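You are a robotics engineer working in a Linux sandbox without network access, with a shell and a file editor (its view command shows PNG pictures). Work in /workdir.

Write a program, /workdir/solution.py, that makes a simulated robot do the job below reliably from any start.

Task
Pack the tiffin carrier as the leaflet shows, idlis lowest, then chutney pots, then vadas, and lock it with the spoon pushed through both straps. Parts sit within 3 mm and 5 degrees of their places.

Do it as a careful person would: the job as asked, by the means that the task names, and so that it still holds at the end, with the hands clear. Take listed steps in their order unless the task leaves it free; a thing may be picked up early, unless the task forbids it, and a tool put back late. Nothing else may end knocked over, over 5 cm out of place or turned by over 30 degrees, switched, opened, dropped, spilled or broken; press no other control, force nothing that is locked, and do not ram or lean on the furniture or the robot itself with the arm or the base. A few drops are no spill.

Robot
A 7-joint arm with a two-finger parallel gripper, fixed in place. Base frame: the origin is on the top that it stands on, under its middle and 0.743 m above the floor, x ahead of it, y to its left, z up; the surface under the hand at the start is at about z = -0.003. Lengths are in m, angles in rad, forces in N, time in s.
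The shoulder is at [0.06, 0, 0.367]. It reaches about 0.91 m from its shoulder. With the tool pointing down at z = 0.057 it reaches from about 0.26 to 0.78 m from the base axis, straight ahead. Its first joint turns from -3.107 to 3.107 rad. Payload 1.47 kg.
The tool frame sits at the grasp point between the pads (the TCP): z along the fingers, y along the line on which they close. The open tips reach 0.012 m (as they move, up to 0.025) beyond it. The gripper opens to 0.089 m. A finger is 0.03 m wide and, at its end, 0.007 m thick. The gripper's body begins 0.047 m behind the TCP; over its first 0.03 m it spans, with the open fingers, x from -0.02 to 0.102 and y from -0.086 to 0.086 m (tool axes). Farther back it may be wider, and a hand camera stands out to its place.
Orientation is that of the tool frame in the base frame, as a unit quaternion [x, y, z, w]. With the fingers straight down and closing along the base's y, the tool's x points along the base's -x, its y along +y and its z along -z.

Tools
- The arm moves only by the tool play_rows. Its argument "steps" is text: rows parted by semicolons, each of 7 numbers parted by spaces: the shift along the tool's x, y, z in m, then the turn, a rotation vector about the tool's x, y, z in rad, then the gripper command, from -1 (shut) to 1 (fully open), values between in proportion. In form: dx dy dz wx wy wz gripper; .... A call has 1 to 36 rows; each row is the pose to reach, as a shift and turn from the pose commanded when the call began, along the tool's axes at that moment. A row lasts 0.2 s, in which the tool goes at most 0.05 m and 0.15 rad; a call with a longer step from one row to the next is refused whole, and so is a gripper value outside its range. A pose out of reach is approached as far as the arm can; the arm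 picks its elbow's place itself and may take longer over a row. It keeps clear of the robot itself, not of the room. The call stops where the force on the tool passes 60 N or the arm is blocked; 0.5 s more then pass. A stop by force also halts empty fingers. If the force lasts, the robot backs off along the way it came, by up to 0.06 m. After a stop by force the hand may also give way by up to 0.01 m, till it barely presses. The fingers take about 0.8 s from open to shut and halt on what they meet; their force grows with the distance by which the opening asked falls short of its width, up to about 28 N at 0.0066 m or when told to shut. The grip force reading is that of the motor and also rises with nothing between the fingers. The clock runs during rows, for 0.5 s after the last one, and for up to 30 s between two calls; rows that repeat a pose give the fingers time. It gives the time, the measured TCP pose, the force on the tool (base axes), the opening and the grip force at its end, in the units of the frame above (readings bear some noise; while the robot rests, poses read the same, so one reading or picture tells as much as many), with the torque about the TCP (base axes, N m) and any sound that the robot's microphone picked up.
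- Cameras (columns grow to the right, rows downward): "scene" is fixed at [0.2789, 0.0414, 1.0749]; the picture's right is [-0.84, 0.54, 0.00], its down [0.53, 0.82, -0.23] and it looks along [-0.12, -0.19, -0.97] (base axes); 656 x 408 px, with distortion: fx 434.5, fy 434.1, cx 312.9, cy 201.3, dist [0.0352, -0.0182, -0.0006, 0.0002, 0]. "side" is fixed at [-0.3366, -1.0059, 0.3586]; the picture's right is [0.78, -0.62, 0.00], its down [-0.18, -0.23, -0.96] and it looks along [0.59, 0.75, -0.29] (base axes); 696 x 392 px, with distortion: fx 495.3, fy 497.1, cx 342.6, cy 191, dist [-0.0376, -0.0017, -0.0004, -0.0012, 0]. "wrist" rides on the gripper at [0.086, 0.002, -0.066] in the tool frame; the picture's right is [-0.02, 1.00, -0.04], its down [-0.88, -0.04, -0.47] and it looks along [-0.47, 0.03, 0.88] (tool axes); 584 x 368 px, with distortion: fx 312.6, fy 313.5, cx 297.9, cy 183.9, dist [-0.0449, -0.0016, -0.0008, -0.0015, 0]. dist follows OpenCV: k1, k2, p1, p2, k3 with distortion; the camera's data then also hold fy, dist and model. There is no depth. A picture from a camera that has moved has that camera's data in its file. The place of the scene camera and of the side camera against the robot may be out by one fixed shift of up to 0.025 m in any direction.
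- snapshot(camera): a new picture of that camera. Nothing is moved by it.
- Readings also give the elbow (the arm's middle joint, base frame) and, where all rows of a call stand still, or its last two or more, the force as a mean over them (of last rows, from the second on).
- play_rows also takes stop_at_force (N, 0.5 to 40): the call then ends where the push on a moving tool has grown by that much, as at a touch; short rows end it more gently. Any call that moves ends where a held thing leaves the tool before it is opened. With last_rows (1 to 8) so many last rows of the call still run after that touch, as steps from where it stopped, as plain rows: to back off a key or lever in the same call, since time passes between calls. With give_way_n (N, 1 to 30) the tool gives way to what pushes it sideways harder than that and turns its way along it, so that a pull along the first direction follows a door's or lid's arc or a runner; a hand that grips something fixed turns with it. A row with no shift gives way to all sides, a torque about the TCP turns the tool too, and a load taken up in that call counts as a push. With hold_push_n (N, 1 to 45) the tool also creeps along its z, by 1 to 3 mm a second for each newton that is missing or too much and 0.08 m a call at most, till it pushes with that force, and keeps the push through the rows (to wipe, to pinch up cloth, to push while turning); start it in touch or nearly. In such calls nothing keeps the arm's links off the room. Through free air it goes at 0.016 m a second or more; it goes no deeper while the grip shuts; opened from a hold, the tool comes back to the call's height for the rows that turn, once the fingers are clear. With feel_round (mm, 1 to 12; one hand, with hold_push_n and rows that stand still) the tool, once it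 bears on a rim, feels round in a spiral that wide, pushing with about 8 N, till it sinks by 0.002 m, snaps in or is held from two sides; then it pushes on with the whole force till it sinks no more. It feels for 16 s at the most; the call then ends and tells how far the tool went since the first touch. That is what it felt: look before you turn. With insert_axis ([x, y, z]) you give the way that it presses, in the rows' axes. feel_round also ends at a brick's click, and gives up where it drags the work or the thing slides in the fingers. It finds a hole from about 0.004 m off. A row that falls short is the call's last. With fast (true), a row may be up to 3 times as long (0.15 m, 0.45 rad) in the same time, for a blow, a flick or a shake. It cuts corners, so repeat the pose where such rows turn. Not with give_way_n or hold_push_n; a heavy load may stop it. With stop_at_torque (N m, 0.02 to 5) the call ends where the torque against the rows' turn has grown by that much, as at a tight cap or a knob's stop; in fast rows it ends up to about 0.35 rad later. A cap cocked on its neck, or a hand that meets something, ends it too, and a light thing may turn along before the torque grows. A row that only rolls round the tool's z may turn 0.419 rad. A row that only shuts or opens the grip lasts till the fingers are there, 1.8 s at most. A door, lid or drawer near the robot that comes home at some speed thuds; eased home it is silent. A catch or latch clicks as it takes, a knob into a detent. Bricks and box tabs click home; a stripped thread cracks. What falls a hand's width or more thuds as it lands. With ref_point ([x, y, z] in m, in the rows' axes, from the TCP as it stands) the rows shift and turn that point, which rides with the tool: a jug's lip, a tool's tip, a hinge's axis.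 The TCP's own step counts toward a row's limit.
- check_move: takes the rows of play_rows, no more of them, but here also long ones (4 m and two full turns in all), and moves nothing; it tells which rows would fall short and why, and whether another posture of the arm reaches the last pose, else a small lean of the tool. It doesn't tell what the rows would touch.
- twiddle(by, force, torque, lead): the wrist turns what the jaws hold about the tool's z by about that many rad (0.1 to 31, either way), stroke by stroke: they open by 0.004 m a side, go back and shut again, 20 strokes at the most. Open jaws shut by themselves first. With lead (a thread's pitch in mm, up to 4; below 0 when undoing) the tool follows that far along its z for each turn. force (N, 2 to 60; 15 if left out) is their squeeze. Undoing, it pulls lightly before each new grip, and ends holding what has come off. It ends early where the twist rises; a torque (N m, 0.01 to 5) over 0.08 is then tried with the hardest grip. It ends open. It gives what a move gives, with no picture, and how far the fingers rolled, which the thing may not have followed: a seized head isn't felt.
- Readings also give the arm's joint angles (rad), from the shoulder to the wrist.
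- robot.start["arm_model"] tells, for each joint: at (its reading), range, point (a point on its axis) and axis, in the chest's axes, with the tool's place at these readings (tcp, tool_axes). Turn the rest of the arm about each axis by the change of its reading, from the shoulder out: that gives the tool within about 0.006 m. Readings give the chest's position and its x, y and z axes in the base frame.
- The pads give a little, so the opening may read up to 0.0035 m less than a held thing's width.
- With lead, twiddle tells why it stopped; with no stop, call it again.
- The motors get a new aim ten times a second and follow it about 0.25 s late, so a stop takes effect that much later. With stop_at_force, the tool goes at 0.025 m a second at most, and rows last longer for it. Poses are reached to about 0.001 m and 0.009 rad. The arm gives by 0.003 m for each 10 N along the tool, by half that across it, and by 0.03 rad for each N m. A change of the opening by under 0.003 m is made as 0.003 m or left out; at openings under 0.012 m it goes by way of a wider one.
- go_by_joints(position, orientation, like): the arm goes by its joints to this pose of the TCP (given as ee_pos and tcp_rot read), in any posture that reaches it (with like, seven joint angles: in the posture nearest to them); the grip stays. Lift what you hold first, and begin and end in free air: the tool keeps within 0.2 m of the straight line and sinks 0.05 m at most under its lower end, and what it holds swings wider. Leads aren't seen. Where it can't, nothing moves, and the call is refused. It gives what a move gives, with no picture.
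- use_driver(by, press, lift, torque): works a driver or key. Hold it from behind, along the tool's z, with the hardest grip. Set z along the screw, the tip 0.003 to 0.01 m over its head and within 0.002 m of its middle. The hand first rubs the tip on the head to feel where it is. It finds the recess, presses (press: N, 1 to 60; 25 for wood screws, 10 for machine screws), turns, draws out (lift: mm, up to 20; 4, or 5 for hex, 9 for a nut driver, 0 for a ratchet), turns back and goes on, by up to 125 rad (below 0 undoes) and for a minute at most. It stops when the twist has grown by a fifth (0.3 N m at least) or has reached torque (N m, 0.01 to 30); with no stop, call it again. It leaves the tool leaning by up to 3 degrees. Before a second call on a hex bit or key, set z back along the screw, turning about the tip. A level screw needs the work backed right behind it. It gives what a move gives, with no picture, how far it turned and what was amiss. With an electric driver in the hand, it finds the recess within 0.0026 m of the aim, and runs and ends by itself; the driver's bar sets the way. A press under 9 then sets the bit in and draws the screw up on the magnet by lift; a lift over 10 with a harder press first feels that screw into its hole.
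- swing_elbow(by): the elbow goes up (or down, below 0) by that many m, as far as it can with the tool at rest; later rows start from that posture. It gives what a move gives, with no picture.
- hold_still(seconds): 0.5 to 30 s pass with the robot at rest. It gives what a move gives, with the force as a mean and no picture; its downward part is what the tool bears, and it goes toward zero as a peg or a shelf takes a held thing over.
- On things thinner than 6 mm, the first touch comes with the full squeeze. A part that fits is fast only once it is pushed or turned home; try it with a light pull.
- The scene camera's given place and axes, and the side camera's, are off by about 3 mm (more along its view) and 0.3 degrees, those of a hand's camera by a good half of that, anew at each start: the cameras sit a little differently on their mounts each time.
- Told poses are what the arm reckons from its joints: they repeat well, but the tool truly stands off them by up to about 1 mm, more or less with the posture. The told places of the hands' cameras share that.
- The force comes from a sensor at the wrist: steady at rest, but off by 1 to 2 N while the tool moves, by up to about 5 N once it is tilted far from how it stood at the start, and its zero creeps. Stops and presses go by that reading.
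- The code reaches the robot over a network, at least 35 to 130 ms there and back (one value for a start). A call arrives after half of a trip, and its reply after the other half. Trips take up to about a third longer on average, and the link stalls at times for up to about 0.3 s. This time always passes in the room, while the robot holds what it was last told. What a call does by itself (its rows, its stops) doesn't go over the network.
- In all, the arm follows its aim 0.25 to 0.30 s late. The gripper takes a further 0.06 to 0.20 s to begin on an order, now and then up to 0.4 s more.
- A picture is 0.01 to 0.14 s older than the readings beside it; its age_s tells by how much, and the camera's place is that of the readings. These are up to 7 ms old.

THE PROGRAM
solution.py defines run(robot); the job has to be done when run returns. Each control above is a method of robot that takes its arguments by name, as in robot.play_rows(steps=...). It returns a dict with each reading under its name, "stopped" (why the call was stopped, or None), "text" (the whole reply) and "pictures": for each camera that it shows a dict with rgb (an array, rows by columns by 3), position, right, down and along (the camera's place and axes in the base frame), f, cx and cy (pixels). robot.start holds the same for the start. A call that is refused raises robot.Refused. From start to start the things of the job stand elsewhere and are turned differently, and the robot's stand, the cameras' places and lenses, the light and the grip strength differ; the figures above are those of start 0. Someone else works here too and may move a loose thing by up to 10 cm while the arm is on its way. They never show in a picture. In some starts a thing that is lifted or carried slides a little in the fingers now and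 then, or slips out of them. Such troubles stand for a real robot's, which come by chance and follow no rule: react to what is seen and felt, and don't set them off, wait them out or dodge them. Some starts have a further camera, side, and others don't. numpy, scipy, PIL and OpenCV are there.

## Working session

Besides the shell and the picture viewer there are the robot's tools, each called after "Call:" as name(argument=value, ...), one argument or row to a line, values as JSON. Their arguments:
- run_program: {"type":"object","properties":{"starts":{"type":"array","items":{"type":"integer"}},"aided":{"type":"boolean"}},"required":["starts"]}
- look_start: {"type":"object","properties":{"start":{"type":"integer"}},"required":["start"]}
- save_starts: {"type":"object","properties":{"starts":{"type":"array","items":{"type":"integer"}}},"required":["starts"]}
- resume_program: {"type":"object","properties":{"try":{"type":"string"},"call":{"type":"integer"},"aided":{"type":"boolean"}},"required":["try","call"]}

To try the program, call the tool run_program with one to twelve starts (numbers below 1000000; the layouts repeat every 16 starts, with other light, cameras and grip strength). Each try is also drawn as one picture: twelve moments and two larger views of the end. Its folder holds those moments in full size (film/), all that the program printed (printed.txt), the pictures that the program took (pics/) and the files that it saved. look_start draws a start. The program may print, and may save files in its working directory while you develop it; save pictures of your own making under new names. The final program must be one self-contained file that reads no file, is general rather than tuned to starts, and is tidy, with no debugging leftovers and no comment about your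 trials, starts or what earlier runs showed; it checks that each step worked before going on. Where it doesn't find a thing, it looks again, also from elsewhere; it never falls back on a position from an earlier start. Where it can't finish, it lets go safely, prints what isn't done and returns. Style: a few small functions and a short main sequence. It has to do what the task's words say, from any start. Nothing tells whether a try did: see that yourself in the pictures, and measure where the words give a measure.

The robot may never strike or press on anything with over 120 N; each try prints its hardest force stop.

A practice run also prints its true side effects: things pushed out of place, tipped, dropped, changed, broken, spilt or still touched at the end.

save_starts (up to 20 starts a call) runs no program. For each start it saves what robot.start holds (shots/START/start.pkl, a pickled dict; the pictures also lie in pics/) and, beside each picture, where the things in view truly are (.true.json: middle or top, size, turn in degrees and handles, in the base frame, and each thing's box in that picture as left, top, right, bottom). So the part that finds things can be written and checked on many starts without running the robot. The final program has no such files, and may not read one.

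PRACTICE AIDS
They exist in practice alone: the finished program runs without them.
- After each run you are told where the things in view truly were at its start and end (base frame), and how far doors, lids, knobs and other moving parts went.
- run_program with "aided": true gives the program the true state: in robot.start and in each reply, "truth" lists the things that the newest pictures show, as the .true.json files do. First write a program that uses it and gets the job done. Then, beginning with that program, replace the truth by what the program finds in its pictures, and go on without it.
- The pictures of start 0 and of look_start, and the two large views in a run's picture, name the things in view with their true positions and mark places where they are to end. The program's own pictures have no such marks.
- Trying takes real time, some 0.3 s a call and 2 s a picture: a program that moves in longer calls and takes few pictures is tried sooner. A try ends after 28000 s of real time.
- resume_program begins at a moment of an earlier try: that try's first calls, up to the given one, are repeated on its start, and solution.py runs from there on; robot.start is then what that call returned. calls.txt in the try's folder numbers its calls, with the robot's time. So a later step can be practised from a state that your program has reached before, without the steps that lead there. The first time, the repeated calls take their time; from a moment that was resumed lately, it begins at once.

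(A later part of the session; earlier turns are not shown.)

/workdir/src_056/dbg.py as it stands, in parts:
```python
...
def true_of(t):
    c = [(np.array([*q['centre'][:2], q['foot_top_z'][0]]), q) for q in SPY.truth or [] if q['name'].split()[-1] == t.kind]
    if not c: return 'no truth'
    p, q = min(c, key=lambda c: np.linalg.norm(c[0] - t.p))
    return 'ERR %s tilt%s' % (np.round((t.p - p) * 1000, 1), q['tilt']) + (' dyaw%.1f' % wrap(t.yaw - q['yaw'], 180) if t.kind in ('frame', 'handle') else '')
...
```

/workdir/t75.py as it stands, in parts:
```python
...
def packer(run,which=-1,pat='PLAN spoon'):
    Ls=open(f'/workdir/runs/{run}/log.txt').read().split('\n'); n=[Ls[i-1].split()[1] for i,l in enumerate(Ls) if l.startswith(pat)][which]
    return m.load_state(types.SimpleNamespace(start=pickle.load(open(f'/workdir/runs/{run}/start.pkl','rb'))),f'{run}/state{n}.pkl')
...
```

Call:
run_program(
  starts=[138,139,140,142,143,153,160,161,162,165,176,179],
  aided=true,
)

```text
start 138: the program ran to its end; ended at 1604 s after 1166 calls; force stops 0; side effects: none; picture: runs/056_start138/film.png
truly, at the start (base frame, m): tiffin frame middle [0.377, -0.276, 0.078], turned -77.0 degrees; tiffin tin middle [0.196, 0.11, 0.021], turned 72.0 degrees; tiffin tin middle [0.22, -0.027, 0.021], turned -27.0 degrees; tiffin tin middle [0.326, 0.149, 0.021], turned 16.0 degrees; tiffin lid middle [0.364, -0.009, 0.012], turned 149.0 degrees; idli middle [0.502, -0.407, 0.008], turned 64.0 degrees; idli middle [0.38, -0.413, 0.008], turned -162.0 degrees; idli middle [0.492, -0.533, 0.008], turned 5.0 degrees; idli middle [0.344, -0.513, 0.008], turned -172.0 degrees; chutney pot middle [0.432, -0.501, 0.013], turned 65.0 degrees; chutney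 pot middle [0.439, -0.583, 0.013], turned 56.0 degrees; chutney pot middle [0.352, -0.617, 0.013], turned 37.0 degrees; vada middle [0.445, -0.435, 0.008], turned -94.0 degrees; vada middle [0.506, -0.476, 0.008], turned -31.0 degrees; vada middle [0.498, -0.61, 0.008], turned -149.0 degrees; tiffin handle middle [0.18, -0.546, 0.018], turned -95.0 degrees
truly, at the end (base frame, m): tiffin frame middle [0.377, -0.276, 0.078], turned -77.0 degrees; tiffin tin middle [0.377, -0.275, 0.059], turned 25.0 degrees; tiffin tin middle [0.377, -0.276, 0.097], turned -24.0 degrees; tiffin tin middle [0.376, -0.276, 0.02], turned -154.0 degrees; tiffin lid middle [0.377, -0.276, 0.126], turned 12.0 degrees; idli middle [0.359, -0.302, 0.014], turned -98.0 degrees; idli middle [0.35, -0.259, 0.014], turned -128.0 degrees; idli middle [0.394, -0.249, 0.014], turned 148.0 degrees; idli middle [0.404, -0.293, 0.014], turned -164.0 degrees; chutney pot middle [0.386, -0.248, 0.057], turned -157.0 degrees; chutney pot middle [0.348, -0.282, 0.057], turned 124.0 degrees; chutney pot middle [0.397, -0.297, 0.057], turned 37.0 degrees; vada middle [0.386, -0.248, 0.09], turned 33.0 degrees; vada middle [0.348, -0.283, 0.09], turned -17.0 degrees; vada middle [0.397, -0.298, 0.09], turned -111.0 degrees; tiffin handle middle [0.377, -0.277, 0.163], turned -77.0 degrees

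start 139: the program ran to its end; ended at 1776 s after 1275 calls; force stops 0; side effects: none; picture: runs/056_start139/film.png
truly, at the start (base frame, m): tiffin frame middle [0.295, 0.092, 0.085], turned 140.0 degrees; tiffin tin middle [0.359, 0.344, 0.024], turned -1.0 degrees; tiffin tin middle [0.21, 0.348, 0.024], turned 171.0 degrees; tiffin tin middle [0.362, 0.497, 0.024], turned 74.0 degrees; tiffin lid middle [0.207, 0.499, 0.015], turned -85.0 degrees; idli middle [0.258, -0.305, 0.011], turned -105.0 degrees; idli middle [0.383, -0.184, 0.011], turned 110.0 degrees; idli middle [0.266, -0.134, 0.011], turned -64.0 degrees; idli middle [0.407, -0.243, 0.011], turned -98.0 degrees; chutney pot middle [0.406, -0.117, 0.016], turned 121.0 degrees; chutney pot middle [0.258, -0.21, 0.016], turned 79.0 degrees; chutney pot middle [0.386, -0.318, 0.016], turned 112.0 degrees; vada middle [0.321, -0.15, 0.011], turned -13.0 degrees; vada middle [0.329, -0.212, 0.011], turned 119.0 degrees; vada middle [0.324, -0.273, 0.011], turned 158.0 degrees; tiffin handle middle [0.206, -0.208, 0.026], turned 88.0 degrees
truly, at the end (base frame, m): tiffin frame middle [0.298, 0.094, 0.085], turned 138.0 degrees; tiffin tin middle [0.299, 0.095, 0.064], turned -123.0 degrees; tiffin tin middle [0.298, 0.094, 0.105], turned 150.0 degrees; tiffin tin middle [0.299, 0.094, 0.024], turned 162.0 degrees; tiffin lid middle [0.299, 0.094, 0.137], turned -136.0 degrees; idli middle [0.331, 0.096, 0.017], turned 169.0 degrees; idli middle [0.3, 0.061, 0.017], turned -168.0 degrees; idli middle [0.266, 0.092, 0.017], turned -20.0 degrees; idli middle [0.296, 0.127, 0.017], turned -176.0 degrees; chutney pot middle [0.289, 0.124, 0.062], turned 20.0 degrees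; chutney pot middle [0.277, 0.07, 0.062], turned 172.0 degrees; chutney pot middle [0.329, 0.088, 0.062], turned -170.0 degrees; vada middle [0.277, 0.07, 0.098], turned 66.0 degrees; vada middle [0.288, 0.123, 0.098], turned 134.0 degrees; vada middle [0.328, 0.087, 0.098], turned 61.0 degrees; tiffin handle middle [0.299, 0.094, 0.175], turned 138.0 degrees
Starting over with the tin: it slipped out of the fingers
Starting over with the handle: the handle is not where it was
Starting over with the handle: it slipped out of the fingers
Starting over with the handle: it slipped out of the fingers

start 140: the program ran to its end; ended at 1430 s after 1021 calls; force stops 0; side effects: none; picture: runs/056_start140/film.png
truly, at the start (base frame, m): tiffin frame middle [0.35, 0.298, 0.083], turned 174.0 degrees; tiffin tin middle [0.252, 0.089, 0.025], turned 19.0 degrees; tiffin tin middle [0.221, -0.055, 0.025], turned 61.0 degrees; tiffin tin middle [0.412, -0.07, 0.025], turned 161.0 degrees; tiffin lid middle [0.409, 0.082, 0.016], turned -153.0 degrees; idli middle [0.298, 0.674, 0.012], turned 147.0 degrees; idli middle [0.354, 0.659, 0.012], turned 155.0 degrees; idli middle [0.438, 0.537, 0.012], turned -176.0 degrees; idli middle [0.447, 0.477, 0.012], turned 25.0 degrees; chutney pot middle [0.446, 0.656, 0.017], turned -89.0 degrees; chutney pot middle [0.453, 0.6, 0.017], turned 164.0 degrees; chutney pot middle [0.295, 0.475, 0.017], turned 17.0 degrees; vada middle [0.379, 0.592, 0.012], turned 167.0 degrees; vada middle [0.307, 0.574, 0.012], turned -14.0 degrees; vada middle [0.356, 0.503, 0.012], turned -143.0 degrees; tiffin handle middle [0.257, 0.574, 0.026], turned 91.0 degrees
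truly, at the end (base frame, m): tiffin frame middle [0.35, 0.298, 0.083], turned 174.0 degrees; tiffin tin middle [0.35, 0.296, 0.063], turned 154.0 degrees; tiffin tin middle [0.35, 0.297, 0.102], turned 174.0 degrees; tiffin tin middle [0.351, 0.297, 0.024], turned -105.0 degrees; tiffin lid middle [0.349, 0.297, 0.132], turned -104.0 degrees; idli middle [0.376, 0.317, 0.018], turned 91.0 degrees; idli middle [0.326, 0.278, 0.018], turned -96.0 degrees; idli middle [0.37, 0.273, 0.018], turned 98.0 degrees; idli middle [0.33, 0.321, 0.018], turned -132.0 degrees; chutney pot middle [0.322, 0.284, 0.061], turned 49.0 degrees; chutney pot middle [0.353, 0.327, 0.061], turned 13.0 degrees; chutney pot middle [0.374, 0.279, 0.061], turned -68.0 degrees; vada middle [0.375, 0.28, 0.095], turned 81.0 degrees; vada middle [0.353, 0.328, 0.095], turned 51.0 degrees; vada middle [0.323, 0.285, 0.095], turned -9.0 degrees; tiffin handle middle [0.351, 0.299, 0.169], turned -6.0 degrees

start 142: the program ran to its end; ended at 1646 s after 1152 calls; force stops 0; side effects: none; picture: runs/056_start142/film.png
truly, at the start (base frame, m): tiffin frame middle [0.414, 0.197, 0.076], turned -111.0 degrees; tiffin tin middle [0.608, 0.541, 0.019], turned -80.0 degrees; tiffin tin middle [0.655, 0.32, 0.019], turned -59.0 degrees; tiffin tin middle [0.735, 0.442, 0.019], turned 1.0 degrees; tiffin lid middle [0.512, 0.41, 0.01], turned -69.0 degrees; idli middle [0.554, 0.094, 0.002], turned -164.0 degrees; idli middle [0.433, -0.082, 0.006], turned -21.0 degrees; idli middle [0.331, -0.165, 0.006], turned -34.0 degrees; idli middle [0.328, 0.009, 0.006], turned -106.0 degrees; chutney pot middle [0.355, -0.219, 0.011], turned 151.0 degrees; chutney pot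 middle [0.25, -0.153, 0.011], turned -169.0 degrees; chutney pot middle [0.359, -0.109, 0.011], turned -119.0 degrees; vada middle [0.481, 0.036, 0.002], turned 171.0 degrees; vada middle [0.399, -0.167, 0.006], turned -40.0 degrees; vada middle [0.289, -0.084, 0.006], turned 66.0 degrees; tiffin handle middle [0.244, -0.051, 0.02], turned 65.0 degrees
truly, at the end (base frame, m): tiffin frame middle [0.415, 0.197, 0.076], turned -111.0 degrees; tiffin tin middle [0.415, 0.198, 0.056], turned -2.0 degrees; tiffin tin middle [0.415, 0.198, 0.018], turned -31.0 degrees; tiffin tin middle [0.414, 0.198, 0.095], turned -19.0 degrees; tiffin lid middle [0.414, 0.199, 0.124], turned -80.0 degrees; idli middle [0.402, 0.227, 0.012], turned -120.0 degrees; idli middle [0.428, 0.169, 0.012], turned -41.0 degrees; idli middle [0.386, 0.184, 0.012], turned 36.0 degrees; idli middle [0.444, 0.211, 0.012], turned -157.0 degrees; chutney pot middle [0.41, 0.227, 0.055], turned 47.0 degrees; chutney pot middle [0.442, 0.188, 0.055], turned -75.0 degrees; chutney pot middle [0.392, 0.18, 0.055], turned -80.0 degrees; vada middle [0.409, 0.227, 0.088], turned -10.0 degrees; vada middle [0.392, 0.18, 0.088], turned 34.0 degrees; vada middle [0.443, 0.188, 0.088], turned 109.0 degrees; tiffin handle middle [0.414, 0.198, 0.161], turned -111.0 degrees
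Starting over with the pot: it slipped out of the fingers

start 143: the program ran to its end; ended at 1557 s after 1138 calls; force stops 0; side effects: none; picture: runs/056_start143/film.png
truly, at the start (base frame, m): tiffin frame middle [0.337, -0.283, 0.072], turned -82.0 degrees; tiffin tin middle [0.218, 0.048, 0.016], turned 15.0 degrees; tiffin tin middle [0.367, -0.072, 0.016], turned -157.0 degrees; tiffin tin middle [0.372, 0.065, 0.016], turned 14.0 degrees; tiffin lid middle [0.218, -0.088, 0.008], turned 125.0 degrees; idli middle [0.484, -0.278, 0.0], turned 172.0 degrees; idli middle [0.398, -0.529, 0.004], turned 120.0 degrees; idli middle [0.536, -0.543, 0.004], turned -134.0 degrees; idli middle [0.467, -0.614, 0.004], turned -143.0 degrees; chutney pot middle [0.46, -0.539, 0.008], turned -89.0 degrees; chutney pot middle [0.521, -0.616, 0.008], turned -35.0 degrees; chutney pot middle [0.409, -0.624, 0.008], turned 65.0 degrees; vada middle [0.46, -0.43, 0.004], turned -141.0 degrees; vada middle [0.393, -0.466, 0.004], turned -140.0 degrees; vada middle [0.504, -0.485, 0.004], turned 108.0 degrees; tiffin handle middle [0.342, -0.554, 0.017], turned 90.0 degrees
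truly, at the end (base frame, m): tiffin frame middle [0.337, -0.283, 0.072], turned -82.0 degrees; tiffin tin middle [0.337, -0.284, 0.09], turned -136.0 degrees; tiffin tin middle [0.336, -0.284, 0.053], turned 72.0 degrees; tiffin tin middle [0.336, -0.283, 0.016], turned 1.0 degrees; tiffin lid middle [0.337, -0.285, 0.119], turned 114.0 degrees; idli middle [0.318, -0.309, 0.009], turned 100.0 degrees; idli middle [0.312, -0.264, 0.009], turned 124.0 degrees; idli middle [0.355, -0.258, 0.009], turned -55.0 degrees; idli middle [0.36, -0.302, 0.009], turned -113.0 degrees; chutney pot middle [0.307, -0.288, 0.051], turned -26.0 degrees; chutney pot middle [0.354, -0.306, 0.051], turned -32.0 degrees; chutney pot middle [0.347, -0.256, 0.051], turned -161.0 degrees; vada middle [0.309, -0.289, 0.084], turned -57.0 degrees; vada middle [0.355, -0.308, 0.084], turned -137.0 degrees; vada middle [0.348, -0.258, 0.084], turned -128.0 degrees; tiffin handle middle [0.336, -0.285, 0.155], turned 98.0 degrees

start 153: the program ran to its end; ended at 1612 s after 1167 calls; force stops 0; side effects: none; picture: runs/056_start153/film.png
truly, at the start (base frame, m): tiffin frame middle [0.343, -0.365, 0.081], turned 130.0 degrees; tiffin tin middle [0.253, -0.614, 0.025], turned -70.0 degrees; tiffin tin middle [0.422, -0.743, 0.025], turned 160.0 degrees; tiffin tin middle [0.418, -0.602, 0.025], turned 132.0 degrees; tiffin lid middle [0.292, -0.758, 0.017], turned 60.0 degrees; idli middle [0.313, -0.068, 0.013], turned -102.0 degrees; idli middle [0.358, 0.014, 0.013], turned 68.0 degrees; idli middle [0.43, -0.114, 0.013], turned -106.0 degrees; idli middle [0.432, -0.179, 0.013], turned 152.0 degrees; chutney pot middle [0.444, -0.061, 0.017], turned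 -46.0 degrees; chutney pot middle [0.456, 0.009, 0.017], turned 38.0 degrees; chutney pot middle [0.29, -0.169, 0.017], turned -154.0 degrees; vada middle [0.346, -0.162, 0.013], turned 69.0 degrees; vada middle [0.368, -0.073, 0.013], turned -106.0 degrees; vada middle [0.294, 0.006, 0.013], turned -153.0 degrees; tiffin handle middle [0.13, -0.638, 0.022], turned 91.0 degrees
truly, at the end (base frame, m): tiffin frame middle [0.343, -0.365, 0.081], turned 130.0 degrees; tiffin tin middle [0.343, -0.366, 0.025], turned -48.0 degrees; tiffin tin middle [0.342, -0.365, 0.099], turned -141.0 degrees; tiffin tin middle [0.342, -0.366, 0.062], turned 144.0 degrees; tiffin lid middle [0.342, -0.366, 0.128], turned 90.0 degrees; idli middle [0.345, -0.336, 0.018], turned -56.0 degrees; idli middle [0.341, -0.397, 0.018], turned -132.0 degrees; idli middle [0.313, -0.363, 0.018], turned -21.0 degrees; idli middle [0.373, -0.368, 0.018], turned -147.0 degrees; chutney pot middle [0.315, -0.356, 0.06], turned -50.0 degrees; chutney pot middle [0.348, -0.394, 0.06], turned 113.0 degrees; chutney pot middle [0.364, -0.347, 0.06], turned -79.0 degrees; vada middle [0.347, -0.393, 0.092], turned -100.0 degrees; vada middle [0.315, -0.356, 0.092], turned -146.0 degrees; vada middle [0.364, -0.347, 0.092], turned 66.0 degrees; tiffin handle middle [0.341, -0.365, 0.164], turned 131.0 degrees
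Starting over with the pot: the pot is not where it was

start 160: the program ran to its end; ended at 1836 s after 1328 calls; force stops 0; side effects: none; picture: runs/056_start160/film.png
truly, at the start (base frame, m): tiffin frame middle [0.207, -0.243, 0.09], turned 92.0 degrees; tiffin tin middle [0.211, -0.036, 0.025], turned 81.0 degrees; tiffin tin middle [0.359, -0.068, 0.025], turned 123.0 degrees; tiffin tin middle [0.236, 0.112, 0.025], turned 77.0 degrees; tiffin lid middle [0.391, 0.086, 0.016], turned -177.0 degrees; idli middle [0.349, -0.362, 0.007], turned 166.0 degrees; idli middle [0.176, -0.411, 0.012], turned -160.0 degrees; idli middle [0.126, -0.527, 0.012], turned -76.0 degrees; idli middle [0.274, -0.607, 0.012], turned -150.0 degrees; chutney pot middle [0.299, -0.531, 0.017], turned -64.0 degrees; chutney pot middle [0.236, -0.675, 0.017], turned -174.0 degrees; chutney pot middle [0.17, -0.63, 0.017], turned -138.0 degrees; vada middle [0.242, -0.453, 0.012], turned 174.0 degrees; vada middle [0.215, -0.548, 0.012], turned 16.0 degrees; vada middle [0.104, -0.608, 0.012], turned 32.0 degrees; tiffin handle middle [0.084, -0.494, 0.027], turned 67.0 degrees
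truly, at the end (base frame, m): tiffin frame middle [0.207, -0.243, 0.09], turned 92.0 degrees; tiffin tin middle [0.207, -0.243, 0.111], turned -7.0 degrees; tiffin tin middle [0.207, -0.242, 0.025], turned -74.0 degrees; tiffin tin middle [0.208, -0.242, 0.068], turned -20.0 degrees; tiffin lid middle [0.208, -0.243, 0.145], turned -81.0 degrees; idli middle [0.183, -0.269, 0.018], turned -72.0 degrees; idli middle [0.182, -0.218, 0.018], turned -98.0 degrees; idli middle [0.233, -0.266, 0.018], turned -85.0 degrees; idli middle [0.232, -0.216, 0.018], turned -48.0 degrees; chutney pot middle [0.223, -0.213, 0.066], turned 68.0 degrees; chutney pot middle [0.226, -0.271, 0.066], turned -172.0 degrees; chutney pot middle [0.174, -0.243, 0.066], turned -57.0 degrees; vada middle [0.175, -0.244, 0.104], turned -120.0 degrees; vada middle [0.223, -0.213, 0.104], turned 157.0 degrees; vada middle [0.224, -0.271, 0.104], turned 54.0 degrees; tiffin handle middle [0.207, -0.243, 0.186], turned 92.0 degrees

start 161: the program ran to its end; ended at 1535 s after 1106 calls; force stops 0; side effects: none; picture: runs/056_start161/film.png
truly, at the start (base frame, m): tiffin frame middle [0.334, -0.259, 0.076], turned -5.0 degrees; tiffin tin middle [0.37, -0.448, 0.019], turned -136.0 degrees; tiffin tin middle [0.203, -0.617, 0.019], turned -42.0 degrees; tiffin tin middle [0.339, -0.594, 0.019], turned -38.0 degrees; tiffin lid middle [0.2, -0.474, 0.011], turned 67.0 degrees; idli middle [0.29, 0.081, 0.006], turned -177.0 degrees; idli middle [0.275, -0.051, 0.006], turned 174.0 degrees; idli middle [0.423, -0.034, 0.006], turned -45.0 degrees; idli middle [0.414, -0.11, 0.006], turned 72.0 degrees; chutney pot middle [0.328, -0.095, 0.011], turned 73.0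 degrees; chutney pot middle [0.359, -0.019, 0.011], turned -125.0 degrees; chutney pot middle [0.4, 0.02, 0.011], turned -38.0 degrees; vada middle [0.358, 0.085, 0.006], turned 170.0 degrees; vada middle [0.291, 0.02, 0.006], turned 2.0 degrees; vada middle [0.434, 0.086, 0.006], turned 26.0 degrees; tiffin handle middle [0.053, -0.477, 0.016], turned 75.0 degrees
truly, at the end (base frame, m): tiffin frame middle [0.334, -0.259, 0.076], turned -5.0 degrees; tiffin tin middle [0.335, -0.259, 0.019], turned -72.0 degrees; tiffin tin middle [0.334, -0.259, 0.094], turned -7.0 degrees; tiffin tin middle [0.334, -0.259, 0.056], turned -7.0 degrees; tiffin lid middle [0.334, -0.26, 0.123], turned 91.0 degrees; idli middle [0.311, -0.279, 0.012], turned 117.0 degrees; idli middle [0.359, -0.239, 0.012], turned 59.0 degrees; idli middle [0.354, -0.283, 0.012], turned -44.0 degrees; idli middle [0.314, -0.235, 0.012], turned -66.0 degrees; chutney pot middle [0.337, -0.231, 0.054], turned -178.0 degrees; chutney pot middle [0.358, -0.276, 0.054], turned 0.0 degrees; chutney pot middle [0.308, -0.27, 0.054], turned -59.0 degrees; vada middle [0.308, -0.272, 0.087], turned 120.0 degrees; vada middle [0.358, -0.276, 0.087], turned 76.0 degrees; vada middle [0.336, -0.23, 0.087], turned 70.0 degrees; tiffin handle middle [0.335, -0.258, 0.159], turned 175.0 degrees

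start 162: the program ran to its end; ended at 2239 s after 1623 calls; force stops 0; side effects: none; picture: runs/056_start162/film.png
truly, at the start (base frame, m): tiffin frame middle [0.315, -0.267, 0.092], turned 104.0 degrees; tiffin tin middle [0.229, 0.056, 0.028], turned -62.0 degrees; tiffin tin middle [0.408, -0.076, 0.028], turned -132.0 degrees; tiffin tin middle [0.376, 0.063, 0.028], turned -75.0 degrees; tiffin lid middle [0.242, -0.087, 0.018], turned 130.0 degrees; idli middle [0.466, -0.363, 0.015], turned -125.0 degrees; idli middle [0.523, -0.436, 0.015], turned -130.0 degrees; idli middle [0.531, -0.502, 0.015], turned -10.0 degrees; idli middle [0.583, -0.536, 0.015], turned -160.0 degrees; chutney pot middle [0.469, -0.498, 0.02], turned -10.0 degrees; chutney pot middle [0.367, -0.513, 0.02], turned 51.0 degrees; chutney pot middle [0.426, -0.424, 0.02], turned 104.0 degrees; vada middle [0.336, -0.444, 0.015], turned 137.0 degrees; vada middle [0.408, -0.594, 0.015], turned -164.0 degrees; vada middle [0.499, -0.555, 0.015], turned 173.0 degrees; tiffin handle middle [0.257, -0.653, 0.026], turned -93.0 degrees
truly, at the end (base frame, m): tiffin frame middle [0.235, -0.297, 0.092], turned 104.0 degrees; tiffin tin middle [0.235, -0.298, 0.113], turned -89.0 degrees; tiffin tin middle [0.235, -0.298, 0.028], turned -177.0 degrees; tiffin tin middle [0.235, -0.297, 0.071], turned 120.0 degrees; tiffin lid middle [0.235, -0.296, 0.146], turned 104.0 degrees; idli middle [0.205, -0.28, 0.021], turned -101.0 degrees; idli middle [0.217, -0.327, 0.021], turned 64.0 degrees; idli middle [0.252, -0.267, 0.021], turned 44.0 degrees; idli middle [0.265, -0.315, 0.021], turned -157.0 degrees; chutney pot middle [0.259, -0.32, 0.069], turned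 -20.0 degrees; chutney pot middle [0.203, -0.305, 0.069], turned 126.0 degrees; chutney pot middle [0.244, -0.265, 0.069], turned -118.0 degrees; vada middle [0.203, -0.306, 0.106], turned -149.0 degrees; vada middle [0.258, -0.321, 0.106], turned -151.0 degrees; vada middle [0.244, -0.267, 0.106], turned -63.0 degrees; tiffin handle middle [0.235, -0.298, 0.187], turned -76.0 degrees
Starting over with the idli: the idli does not come along

start 165: the program ran to its end; ended at 2862 s after 2055 calls; force stops 0; side effects: none; picture: runs/056_start165/film.png
truly, at the start (base frame, m): tiffin frame middle [0.246, 0.013, 0.09], turned -174.0 degrees; tiffin tin middle [0.159, 0.361, 0.025], turned 156.0 degrees; tiffin tin middle [0.184, 0.216, 0.025], turned -79.0 degrees; tiffin tin middle [0.316, 0.374, 0.025], turned 59.0 degrees; tiffin lid middle [0.328, 0.223, 0.015], turned 124.0 degrees; idli middle [0.391, 0.019, 0.007], turned 109.0 degrees; idli middle [0.416, -0.323, 0.012], turned -36.0 degrees; idli middle [0.302, -0.17, 0.012], turned -135.0 degrees; idli middle [0.243, -0.176, 0.012], turned -143.0 degrees; chutney pot middle [0.373, -0.161, 0.017], turned 26.0 degrees; chutney pot middle [0.341, -0.228, 0.017], turned 77.0 degrees; chutney pot middle [0.339, -0.313, 0.017], turned 34.0 degrees; vada middle [0.275, -0.326, 0.012], turned -20.0 degrees; vada middle [0.412, -0.251, 0.012], turned 140.0 degrees; vada middle [0.257, -0.244, 0.012], turned -111.0 degrees; tiffin handle middle [0.2, -0.269, 0.027], turned 105.0 degrees
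truly, at the end (base frame, m): tiffin frame middle [0.244, 0.013, 0.09], turned -150.0 degrees; tiffin tin middle [0.244, 0.013, 0.111], turned 126.0 degrees; tiffin tin middle [0.244, 0.013, 0.068], turned -87.0 degrees; tiffin tin middle [0.243, 0.014, 0.026], turned 30.0 degrees; tiffin lid middle [0.245, 0.014, 0.144], turned 114.0 degrees; idli middle [0.278, 0.004, 0.018], turned 65.0 degrees; idli middle [0.252, 0.048, 0.018], turned 78.0 degrees; idli middle [0.21, 0.022, 0.018], turned -104.0 degrees; idli middle [0.232, -0.022, 0.018], turned -25.0 degrees; chutney pot middle [0.21, 0.013, 0.066], turned -165.0 degrees; chutney pot middle [0.26, -0.015, 0.066], turned 62.0 degrees; chutney pot middle [0.26, 0.041, 0.066], turned -110.0 degrees; vada middle [0.211, 0.012, 0.103], turned 29.0 degrees; vada middle [0.261, 0.042, 0.103], turned -154.0 degrees; vada middle [0.26, -0.016, 0.103], turned 14.0 degrees; tiffin handle middle [0.243, 0.014, 0.185], turned -150.0 degrees
Not done: the idli sits 3 mm from its place
Not done: the idli sits 4 mm from its place

start 176: the program ran to its end; ended at 1679 s after 1217 calls; force stops 0; side effects: none; picture: runs/056_start176/film.png
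truly, at the start (base frame, m): tiffin frame middle [0.207, -0.243, 0.09], turned 92.0 degrees; tiffin tin middle [0.211, -0.036, 0.025], turned 81.0 degrees; tiffin tin middle [0.359, -0.068, 0.025], turned 123.0 degrees; tiffin tin middle [0.236, 0.112, 0.025], turned 77.0 degrees; tiffin lid middle [0.391, 0.086, 0.016], turned -177.0 degrees; idli middle [0.349, -0.362, 0.007], turned 166.0 degrees; idli middle [0.176, -0.411, 0.012], turned -160.0 degrees; idli middle [0.126, -0.527, 0.012], turned -76.0 degrees; idli middle [0.274, -0.607, 0.012], turned -150.0 degrees; chutney pot middle [0.299, -0.531, 0.017], turned -64.0 degrees; chutney pot middle [0.236, -0.675, 0.017], turned -174.0 degrees; chutney pot middle [0.17, -0.63, 0.017], turned -138.0 degrees; vada middle [0.242, -0.453, 0.012], turned 174.0 degrees; vada middle [0.215, -0.548, 0.012], turned 16.0 degrees; vada middle [0.104, -0.608, 0.012], turned 32.0 degrees; tiffin handle middle [0.084, -0.494, 0.027], turned 67.0 degrees
truly, at the end (base frame, m): tiffin frame middle [0.207, -0.243, 0.09], turned 92.0 degrees; tiffin tin middle [0.208, -0.243, 0.111], turned -6.0 degrees; tiffin tin middle [0.207, -0.242, 0.025], turned -75.0 degrees; tiffin tin middle [0.208, -0.242, 0.068], turned -22.0 degrees; tiffin lid middle [0.207, -0.243, 0.144], turned 145.0 degrees; idli middle [0.182, -0.218, 0.018], turned -162.0 degrees; idli middle [0.183, -0.269, 0.018], turned -5.0 degrees; idli middle [0.231, -0.216, 0.018], turned 20.0 degrees; idli middle [0.233, -0.266, 0.018], turned -164.0 degrees; chutney pot middle [0.223, -0.213, 0.066], turned 68.0 degrees; chutney pot middle [0.225, -0.271, 0.066], turned -173.0 degrees; chutney pot middle [0.175, -0.243, 0.066], turned -58.0 degrees;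 vada middle [0.176, -0.244, 0.104], turned -104.0 degrees; vada middle [0.224, -0.213, 0.104], turned 157.0 degrees; vada middle [0.225, -0.271, 0.104], turned 54.0 degrees; tiffin handle middle [0.207, -0.244, 0.186], turned 92.0 degrees

start 179: the program ran to its end; ended at 2733 s after 1689 calls; force stops 0; side effects: none; picture: runs/056_start179/film.png
truly, at the start (base frame, m): tiffin frame middle [0.257, 0.014, 0.089], turned -179.0 degrees; tiffin tin middle [0.202, 0.277, 0.023], turned -176.0 degrees; tiffin tin middle [0.343, 0.218, 0.023], turned -96.0 degrees; tiffin tin middle [0.399, 0.353, 0.023], turned 114.0 degrees; tiffin lid middle [0.259, 0.411, 0.014], turned 38.0 degrees; idli middle [0.413, -0.008, 0.005], turned 9.0 degrees; idli middle [0.234, -0.149, 0.01], turned 138.0 degrees; idli middle [0.363, -0.292, 0.01], turned 51.0 degrees; idli middle [0.215, -0.262, 0.01], turned -126.0 degrees; chutney pot middle [0.313, -0.175, 0.015], turned 50.0 degrees; chutney pot middle [0.359, -0.356, 0.015], turned 65.0 degrees; chutney pot middle [0.208, -0.326, 0.015], turned 43.0 degrees; vada middle [0.373, -0.197, 0.01], turned 177.0 degrees; vada middle [0.284, -0.266, 0.01], turned 169.0 degrees; vada middle [0.275, -0.329, 0.01], turned 3.0 degrees; tiffin handle middle [0.0, -0.292, 0.021], turned -104.0 degrees
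truly, at the end (base frame, m): tiffin frame middle [0.266, 0.071, 0.089], turned -156.0 degrees; tiffin tin middle [0.266, 0.069, 0.11], turned -171.0 degrees; tiffin tin middle [0.266, 0.07, 0.067], turned -83.0 degrees; tiffin tin middle [0.265, 0.071, 0.024], turned -132.0 degrees; tiffin lid middle [0.265, 0.069, 0.144], turned 42.0 degrees; idli middle [0.253, 0.038, 0.016], turned 158.0 degrees; idli middle [0.297, 0.058, 0.016], turned -14.0 degrees; idli middle [0.278, 0.104, 0.016], turned 15.0 degrees; idli middle [0.233, 0.084, 0.016], turned -82.0 degrees; chutney pot middle [0.232, 0.074, 0.065], turned 79.0 degrees; chutney pot middle [0.285, 0.098, 0.065], turned 154.0 degrees; chutney pot middle [0.279, 0.039, 0.065], turned -148.0 degrees; vada middle [0.279, 0.04, 0.103], turned -39.0 degrees; vada middle [0.234, 0.073, 0.103], turned -146.0 degrees; vada middle [0.286, 0.098, 0.103], turned -32.0 degrees; tiffin handle middle [0.266, 0.07, 0.186], turned 24.0 degrees
Starting over with the spoon: the spoon is not where it was put
Not done: the spoon has fallen on its face, and is not turned over
Starting over with the spoon: the way is out of reach
Not done: the spoon has fallen on its face, and is not turned over
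Starting over with the spoon: the spoon is not where it was
Not done: the spoon has fallen on its face, and is not turned over
Starting over with the spoon: the way is out of reach
Stopped, as the spoon is not to be found. Not packed: spoon
```

```bash
cd /workdir && ./rs 056 && ./fin 056 && ./sp 056; grep -c REFUSED runs/056*/log.txt | tr '\n' ' ' | sed 's#runs/056_start##g; s#/log.txt##g'
```

```text
138: t0.3/1.3 i0.6/0.7 i0.3/0.9 i3.1/3.9 > i0.2/0.9 i2.8/3.0 > i1.0/0.9 ~ t0.5/1.0 p0.5/1.0 p0.8/0.8 p0.3/0.8 t1.2/1.0 > v0.5/0.4 v0.3/0.5 v0.6/0.4 l1.0/1.1 ~ h0.7/1.0 ~ s4.0 > s3.1 > s1.6
139: ! t0.6/1.4 i0.6/0.8 i3.0/2.5 > i1.1/0.3 i1.1/1.3 i3.3/3.3 > i0.2/1.5 t1.0/1.4 p0.5/0.8 p1.5/1.0 > p0.5/0.8 p1.0/0.9 t1.0/1.1 v0.2/0.9 v0.4/0.9 v0.6/1.0 l2.6/3.4 > l0.9/1.0 ! ! ! h0.1/1.1 s2.0
140: t1.3/1.0 i0.8/1.3 i1.5/2.3 > i0.6/0.3 > i0.5/0.3 i0.9/1.6 i1.3/1.9 t0.7/1.0 p0.9/1.0 p1.2/1.5 p0.6/1.1 t1.0/1.5 v1.0/1.9 v0.7/1.5 v0.5/0.6 l1.6/2.1 > l1.3/1.1 h1.3/1.5 s2.1
142: t1.1/1.4 i0.8/1.5 i2.2/2.6 > i0.5/0.9 i0.5/1.5 i1.0/1.8 ~ ~ t1.9/2.2 > t0.3/0.0 ! p0.1/0.5 p1.0/1.2 p0.5/0.6 t1.9/2.2 > t1.1/1.6 v0.7/1.6 v1.1/1.6 v1.0/0.7 l1.3/1.6 h1.1/1.7 s1.6
143: t1.0/1.2 > i0.8/1.7 i0.6/0.7 i3.0/2.2 > i1.1/0.7 i1.1/0.7 ~ t1.7/1.4 > t0.3/1.0 p0.4/1.0 p1.3/2.0 > p0.5/1.0 p0.7/1.8 ~ t1.2/2.0 v0.4/0.8 v0.7/1.8 v0.3/1.7 l1.5/2.1 ~ h0.9/2.3 s1.9
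153: ~ t0.7/1.6 i1.8/1.7 > i0.5/0.9 i2.5/2.0 > i0.4/1.6 i0.8/0.6 i0.5/1.6 t1.3/1.2 p1.0/1.3 ! p1.7/1.6 > p0.1/0.8 p1.0/1.1 ~ ~ t2.4/2.4 > t0.1/0.8 v1.0/1.4 v0.7/0.4 v0.3/1.1 l0.8/1.4 ~ h1.7/2.0 s1.8
160: ~ t1.5/2.0 > t0.8/1.0 i0.7/1.3 i1.0/1.7 i0.3/1.4 i0.5/1.5 t1.7/1.4 > t1.2/1.4 ~ p0.6/1.5 p0.4/1.0 p1.5/2.2 > p1.2/2.2 > p1.0/1.2 ~ t1.7/1.4 > t1.0/1.0 v0.7/0.6 v0.5/1.6 v0.5/1.1 ~ ~ l1.7/1.1 > l1.5/1.1 h0.9/0.6 s2.8 > s2.1
161: t1.1/1.0 i0.9/0.6 i1.2/0.6 i0.5/1.3 > i1.9/1.9 > i0.4/0.6 t0.3/0.5 p1.5/1.5 > p0.7/1.4 p0.3/1.1 p1.1/1.8 ~ t0.7/0.2 v0.7/0.8 v0.3/0.3 > v0.4/0.6 l0.6/1.0 h0.7/1.4 s2.0
162: t0.9/0.2 > ! > i1.5/2.3 > i0.1/0.6 i0.9/0.6 i0.3/1.1 i2.2/1.2 > i2.1/2.3 > i1.6/1.5 > i1.5/2.3 > i0.6/0.6 ~ t0.4/0.5 p1.2/0.9 > p1.2/1.4 p1.4/0.5 > p0.2/0.5 p0.7/0.3 ~ t0.6/1.0 v1.3/0.5 > v0.5/0.6 v0.9/0.5 v1.1/0.3 l2.5/2.2 > l0.3/0.1 h0.9/1.0 s3.4 > s1.8
165: ~ t1.0/0.3 i0.7/1.3 i0.2/1.4 i3.0/1.1 > i2.5/2.5 > i2.6/3.5 > i2.9/3.5 > i2.9/3.8 > i3.3/4.4 > i3.3/4.4 > i2.9/4.4 > i3.1/4.4 i1.2/1.1 > i1.1/1.1 > i1.2/1.1 > i1.3/1.1 > i1.0/1.1 > i1.2/1.1 > i1.0/1.1 > i0.9/1.1 > i1.1/1.1 > i1.1/1.1 > i0.8/1.1 t0.7/0.0 p0.9/0.6 p0.7/0.7 p0.9/1.0 t0.3/1.3 v0.7/0.6 v0.7/0.5 v0.3/0.2 l1.6/2.3 h0.4/1.5 ~ s5.3 > s4.9 > s1.5
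176: t1.5/1.4 > t0.3/0.3 i0.5/0.7 i0.7/2.4 i1.0/2.1 i2.7/3.0 > i0.8/1.3 t2.0/2.2 > t2.0/2.2 > t1.3/1.0 p0.1/0.7 p0.6/1.0 p1.0/1.2 ~ t1.0/1.4 v0.2/0.5 v1.1/1.6 v0.8/1.1 l1.6/1.5 > l0.2/0.5 h0.9/1.1 s3.3 > s2.0
179: t0.3/1.4 i1.7/2.0 > i0.3/1.1 i0.5/1.3 i1.2/2.0 i1.2/1.1 > i1.3/1.1 t1.4/1.5 > t0.7/1.5 p0.4/0.4 p0.1/0.4 p1.3/1.5 > p0.8/0.8 t1.4/1.6 v1.0/1.3 v1.1/2.6 v1.0/0.7 l0.5/0.9 h1.3/1.4 ~ ! ! ! !
138: t1.3 i0.4 i0.4 i0.4 i1.5 t1.0 p0.7 p0.5 p0.7 t0.2 v0.6 v0.6 v0.5 l0.8 h1.1
139: t1.0 i0.3 i0.3 i1.2 i0.3 t1.4 p0.8 p0.8 p0.9 t0.5 v0.9 v0.9 v1.0 l1.6 h1.2
140: t1.5 i1.2 i0.8 i1.8 i2.1 t2.0 p1.8 p1.4 p1.0 t1.0 v0.9 v0.7 v0.2 l1.4 h1.6
142: t1.0 i1.6 i1.0 i1.2 i1.5 t1.0 p1.2 p1.8 p1.9 t1.6 v1.7 v1.7 v1.8 l2.2 h1.5
143: t1.0 i1.8 i1.1 i1.1 i1.7 t1.5 p1.0 p1.0 p1.8 t1.2 v2.3 v1.8 v2.1 l2.1 h2.3
153: t1.0 i0.8 i1.7 i0.6 i1.6 t1.4 p1.3 p0.8 p1.1 t1.0 v1.4 v1.1 v1.1 l1.4 h2.2
160: t1.3 i1.1 i1.6 i1.2 i0.3 t1.5 p1.5 p1.0 p1.2 t0.3 v0.7 v0.9 v1.2 l1.1 h0.6
161: t1.2 i0.8 i0.2 i1.2 i0.2 t0.0 p1.4 p0.3 p1.2 t0.3 v0.9 v0.4 v0.7 l1.0 h1.4
162: t1.2 i0.1 i1.0 i1.0 i0.1 t0.0 p1.4 p0.5 p0.3 t1.0 v0.6 v1.5 v1.1 l1.0 h1.0
165: t1.4 i1.5 i0.2 i3.0 i0.2 t0.5 p1.0 p1.0 p1.0 t0.3 v0.9 v1.2 v0.9 l1.5 h1.5
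176: t1.3 i1.1 i1.2 i1.2 i0.3 t1.5 p0.6 p1.0 p1.7 t1.0 v0.6 v1.7 v2.1 l0.5 h1.2
179: t1.0 i1.1 i0.9 i0.9 i2.4 t1.1 p0.7 p0.9 p1.5 t2.1 v0.4 v2.0 v0.8 l2.2 h1.1
138: P21.2 P0.1 ~ d8.8 d0.4 140y+3 X8(0.1) [2.8 -2.5] [-2.2 1.5] [-0.5 0.4]
139: P32.9 P0.3 d0.7 0z+2 [-0.9 0.9]
140: P26.6 P0.2 d0.7 144y+1 20y-2 [1.5 0.2]
142: P41.5 P4.6 d9.2 d-0.4 [-0.5 -0.5]
143: P26.8 P0.1 d8.1 d-0.5 [0.2 -1.1]
153: P68.5 P6.3 d7.9 d0.7 [0.9 -0.1]
160: P27.4 P0.1 d7.9 d0.3 96z+2 [-0.8 -2.2] [0. 1.5]
161: P36.0 P3.4 d0.1 [-1. -0.8]
162: P26.4 P0.1 d-0.2 16z+2 [0.9 -2.9] [-1. 0.3]
165: P22.3 P10.2 ~ d-2.9 140y+3 [-4.8 -1.7] [-4.4 -1.4] [0. 0.4]
176: P27.6 P0.1 d0.5 [-0.2 -2.9] [0.2 1.3]
179: P46.3 P7.3 ~ d-11.5 d-0.6 104y+2 X100(0.1) 100y+4 96y+5 92y+3z-2 X88(-0.1) 80y+2z-1 X76(-0.3) 60y+2 48y+3 44y+2 40y+3 36y+4z-2 32y+3 ? ! P117.5 ! P36.7 ? ! P106.2 !
138:0 139:10 140:0 142:2 143:0 153:0 160:57 161:1 162:56 165:0 176:46 179:0 
```

```bash
cd /workdir && awk '/PLAN handle/{f=1} f' runs/056_start179/log.txt | grep -E "^(PLAN|TROUBLE|LOST|find_|STATE|sides|RESULT|seat|SLID|track|NUDGE|shows|DROOP|PUSH (15|14|13|2|1|8|4|0)[0-9]? )|snap" | sed 's/np.int64//g; s/ no truth//' | cut -c1-150 | head -85
```

```text
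PLAN handle[  -0.9 -290.8   -5.3] y75.9 t0.0 s0.49 c1.5 [  0.0036   0.       0.0313 -15.       0.0151] [  0.      0.014 180.      0.   ]
   #982 snap s096
track handle[   0.3 -290.5   -5.3] y75.9 t0.0 s0.56 by [ 1.1  0.4 -0. ] ERR [ 0.3  1.5 -0.3] tilt0 dyaw-0.1 was0.22 +0
   #986 snap s097
track handle[   0.5 -290.7   -5.3] y75.9 t0.0 s0.48 by [ 0.2 -0.3 -0. ] ERR [ 0.5  1.3 -0.3] tilt0 dyaw-0.1 was0.41 +0
   #996 snap s098
track handle[263.3  71.4 213.8] y-179.1 t0.4 s0.36 by [-0.3 -0.2 -0.1] ERR [-1.7 -0.6 -0.2] tilt0 dyaw-0.1 was0.30 +0
shows 0.24 ERR [-0.4  0.4 -0.3] tilt0 dyaw-0.1
seat 1.8 [0.9 0.5 1.2]
sides {(0): 70.3, (-23): 60.4, (23): 49.6}
   #1018 snap s099
track frame[264.9  70.7  -5.3] y23.9 t0.0 s0.34 by [ 0.4 -0.6  0. ] ERR [-0.1 -0.3 -0.3] tilt0 dyaw-0.1 was0.29 +15
track handle[266.1  71.1 158.8] y-155.5 t0.0 s0.54 by [ 0.9 -0.1  0. ] ERR [ 0.1 -0.9 -0.2] tilt0 dyaw-0.5 was0.39 +0
RESULT handle seen [1.2 0.4 0. ] 1.3 TRUE [ 1.   1.  -0.2] 1.4 tilt0
STATE 1018
PLAN spoon[ 124.3 -310.1   -1.3] y-87.7 t0.0 s0.45 c46.3 [-0.      0.      0.0101  0.      0.0367] [0.    0.014 0.    0.   ]
   #1026 snap s100
track spoon[ 125.3 -320.    -1.3] y-87.1 t0.0 s0.50 by [ 1.  -9.9 -0. ] was0.31 +0
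   #1030 snap s101
track spoon[ 125.6 -320.6   -1.3] y-86.9 t0.0 s0.30 by [ 0.3 -0.6 -0. ] was0.31 +0
   #1035 snap s102
track spoon[ 126.  -318.5   -1.3] y-86.5 t0.0 s0.22 by [0.2 2.1 0. ] was0.11 +0
STATE 1048
PLAN spoon[ 252.1 -423.7   -2.6] y-95.0 t3.0 s0.22 c7.3 [-0.0049  0.      0.0031 22.      0.0367] [180.      0.014 180.      0.   ]
   #1055 snap s103
track spoon[ 252.5 -418.4   -2.6] y-94.9 t3.0 s0.62 by [0.5 5.3 0. ] was0.29 +0
   #1059 snap s104
track spoon[ 252.9 -418.4   -2.6] y-94.7 t3.0 s0.48 by [ 0.4 -0.  -0. ] was0.34 +0
   #1064 snap s105
track spoon[ 252.4 -418.4   -2.6] y-95.0 t3.0 s0.49 by [-0.2  0.  -0. ] was0.45 +0
   #1071 snap s106
track spoon[365.3 114.7 228.5] y24.8 t3.1 s0.46 by [-0.7 -0.4 -2.2] was0.22 +0
shows 0.07 ERR [-0.1 -0.3 -0.3] tilt0 dyaw-0.1
   #1077 snap s107
shows 0.33 ERR [-0.1 -0.3 -0.3] tilt0 dyaw-0.1
   #1083 snap s108
track spoon[364.7 114.5 223.4] y30.0 t3.1 s0.39 by [-2.2 -1.3 -6.7] was0.07 +0
SLID 0.16
shows 0.04 ERR [-0.1 -0.3 -0.3] tilt0 dyaw-0.1
DROOP -11.5
DROOP -0.6
PUSH 156 [ 0.1 -0.1 -0.2] [-0.    0.01  0.01] 
PUSH 152 [-0.1  0.1 -0. ] [0.   0.01 0.01] 
PUSH 148 [-0.   0.  -0.1] [-0.   -0.    0.01] 
PUSH 144 [-0.  -0.  -0.1] [-0.    0.01  0.01] 
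PUSH 140 [ 0.   0.1 -0.2] [-0.   -0.01  0.02] 
PUSH 136 [-0.  -0.1 -0.1] [ 0.01 -0.    0.01] 
PUSH 132 [-0.1  0.1 -0.2] [-0.    0.    0.01] 
PUSH 88 [-0.1  1.3 -0.6] [ 0.2  -0.08 -0.09] STOP
PUSH 88 [ 0.1 -0.  -0.4] [-0.   -0.01  0.01] 
PUSH 84 [ 0.1  0.2 -0.2] [0.01 0.   0.01] 
PUSH 80 [ 0.4  0.9 -0.3] [ 0.12 -0.04 -0.04] 
PUSH 80 [-0.  -0.  -0.1] [-0.01 -0.02  0.01] 
PUSH 48 [ 0.   0.7 -0.3] [ 0.15  0.01 -0.08] 
PUSH 44 [ 0.2  0.3 -0.3] [ 0.08 -0.02 -0.05] 
PUSH 40 [-0.1  0.9 -0.3] [ 0.11 -0.03 -0.08] 
PUSH 28 [-0.1 -0.1 -0.2] [0.   0.   0.01] 
PUSH 24 [-0.1 -0.  -0.3] [0. 0. 0.] 
PUSH 20 [-0.1 -0.  -0.3] [-0.  0.  0.] 
PUSH 16 [-0.2 -0.1 -0.4] [-0.01 -0.   -0.01] 
PUSH 12 [ 0.1  0.3 -0.2] [ 0.02 -0.01 -0.01] 
PUSH 8 [-0.   0.1 -0.3] [-0.    0.    0.01] 
PUSH 4 [-0.2  0.1 -0.4] [ 0. -0.  0.] 
PUSH 0 [-0.3  0.3 -0.2] [ 0.07  0.01 -0.01] 
   #1241 snap s109
track frame[265.2  70.2  -5.3] y23.6 t0.0 s0.34 by [ 0.2 -0.5 -0. ] ERR [-0.8 -0.8 -0.3] tilt0 dyaw-0.4 was0.25 +16
   #1247 snap s110
LOST spoon[359.9 126.  152.9] y24.2 t0.0 s0.15 by [-6.9 10.6  0. ] was-0.06 +0
TROUBLE the spoon is not where it was put
   #1251 snap s111
   #1258 snap s112
   #1262 snap s113
   #1266 snap s114
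find_again []
   #1270 snap s115
   #1274 snap s116
   #1278 snap s117
find_again []
   #1282 snap s118
   #1286 snap s119
   #1290 snap s120
find_again []
   #1294 snap s121
   #1298 snap s122
   #1302 snap s123
```

```bash
cd /workdir && ./sp 051 | cut -c1-60; ./sp 050 | cut -c1-60; N=2 python3 t11.py 056_start179:106,108,109,110 && echo ok
```

```text
108: P27.4 P0.2 d-0.1 [1.3 -0.6]
122: P30.2 P0.1 d0.1 [0.6 -0.5]
123: P24.9 P0.4 d0.2 [-1.2 1.5] [-0.5 0.3]
124: P24.9 P0.2 d0.4 [0.1 1.4]
126: P40.0 P4.6 d8.0 d0.2 [1. -1.7] [-0.7 0.9]
127: P27.4 P0.1 d6.7 d-1.6 [1.2 -1.6] [-1.3 0.6]
128: P27.3 P0.1 d0.0 [-0.2 0.5]
129: P20.2 P3.3 d0.1 [-1.2 0.3]
130: P26.8 P0.1 d0.5 [0.9 -1.1]
131: P42.7 P2.9 ~ ~ d-4.4 d0.3 X12(0.3) X16(0.2) X20(0.1) 20
132: P27.1 P0.2 d0.2 112z+1 100z+1 92z+1 [1.5 0.]
133: P21.0 d0.1 [-2.9 -2.3] [-0.9 -0.6]
102: P0.4 d0.5 [-0.2 0.7]
108: 
112: P26.7 ! P19.7 P0.1 d0.4 X20(-0.3) [0.6 -1.]
113: P40.3 P3.4 ~ d4.9 d-0.3 [-2.7 -0.4] [0.6 0.8]
114: P26.4 P0.1 d0.2 [-0.4 -2.5] [-0.5 1.1]
116: P27.4 P0.3 ~ d-3.6 148y+2 [3. 2.2] [-0.6 0.5]
117: P19.8 d9.3 d-0.3 72z+3 X68(0.4) X68(0.4) X72(0.4) 76z+1
118: P0.4 d-1.5 40y+1 [1.9 -0.1] [0.7 0.5]
119: P27.9 P2.7 ~ d-4.4 d0.0 [3.1 0.6] [-1.6 0.4] [-0.1 0.3]
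120: P5.2 d-0.8 X128(0.3) [-0.8 2.3] [0.2 1.2]
121: P64.6 P4.2 d-3.3 [0.5 0.7]
125: P12.3 P0.2 ! P8.2 P0.2 d0.6 X16(-0.0) [-0.1 5.4] [-1. 0
ok
```

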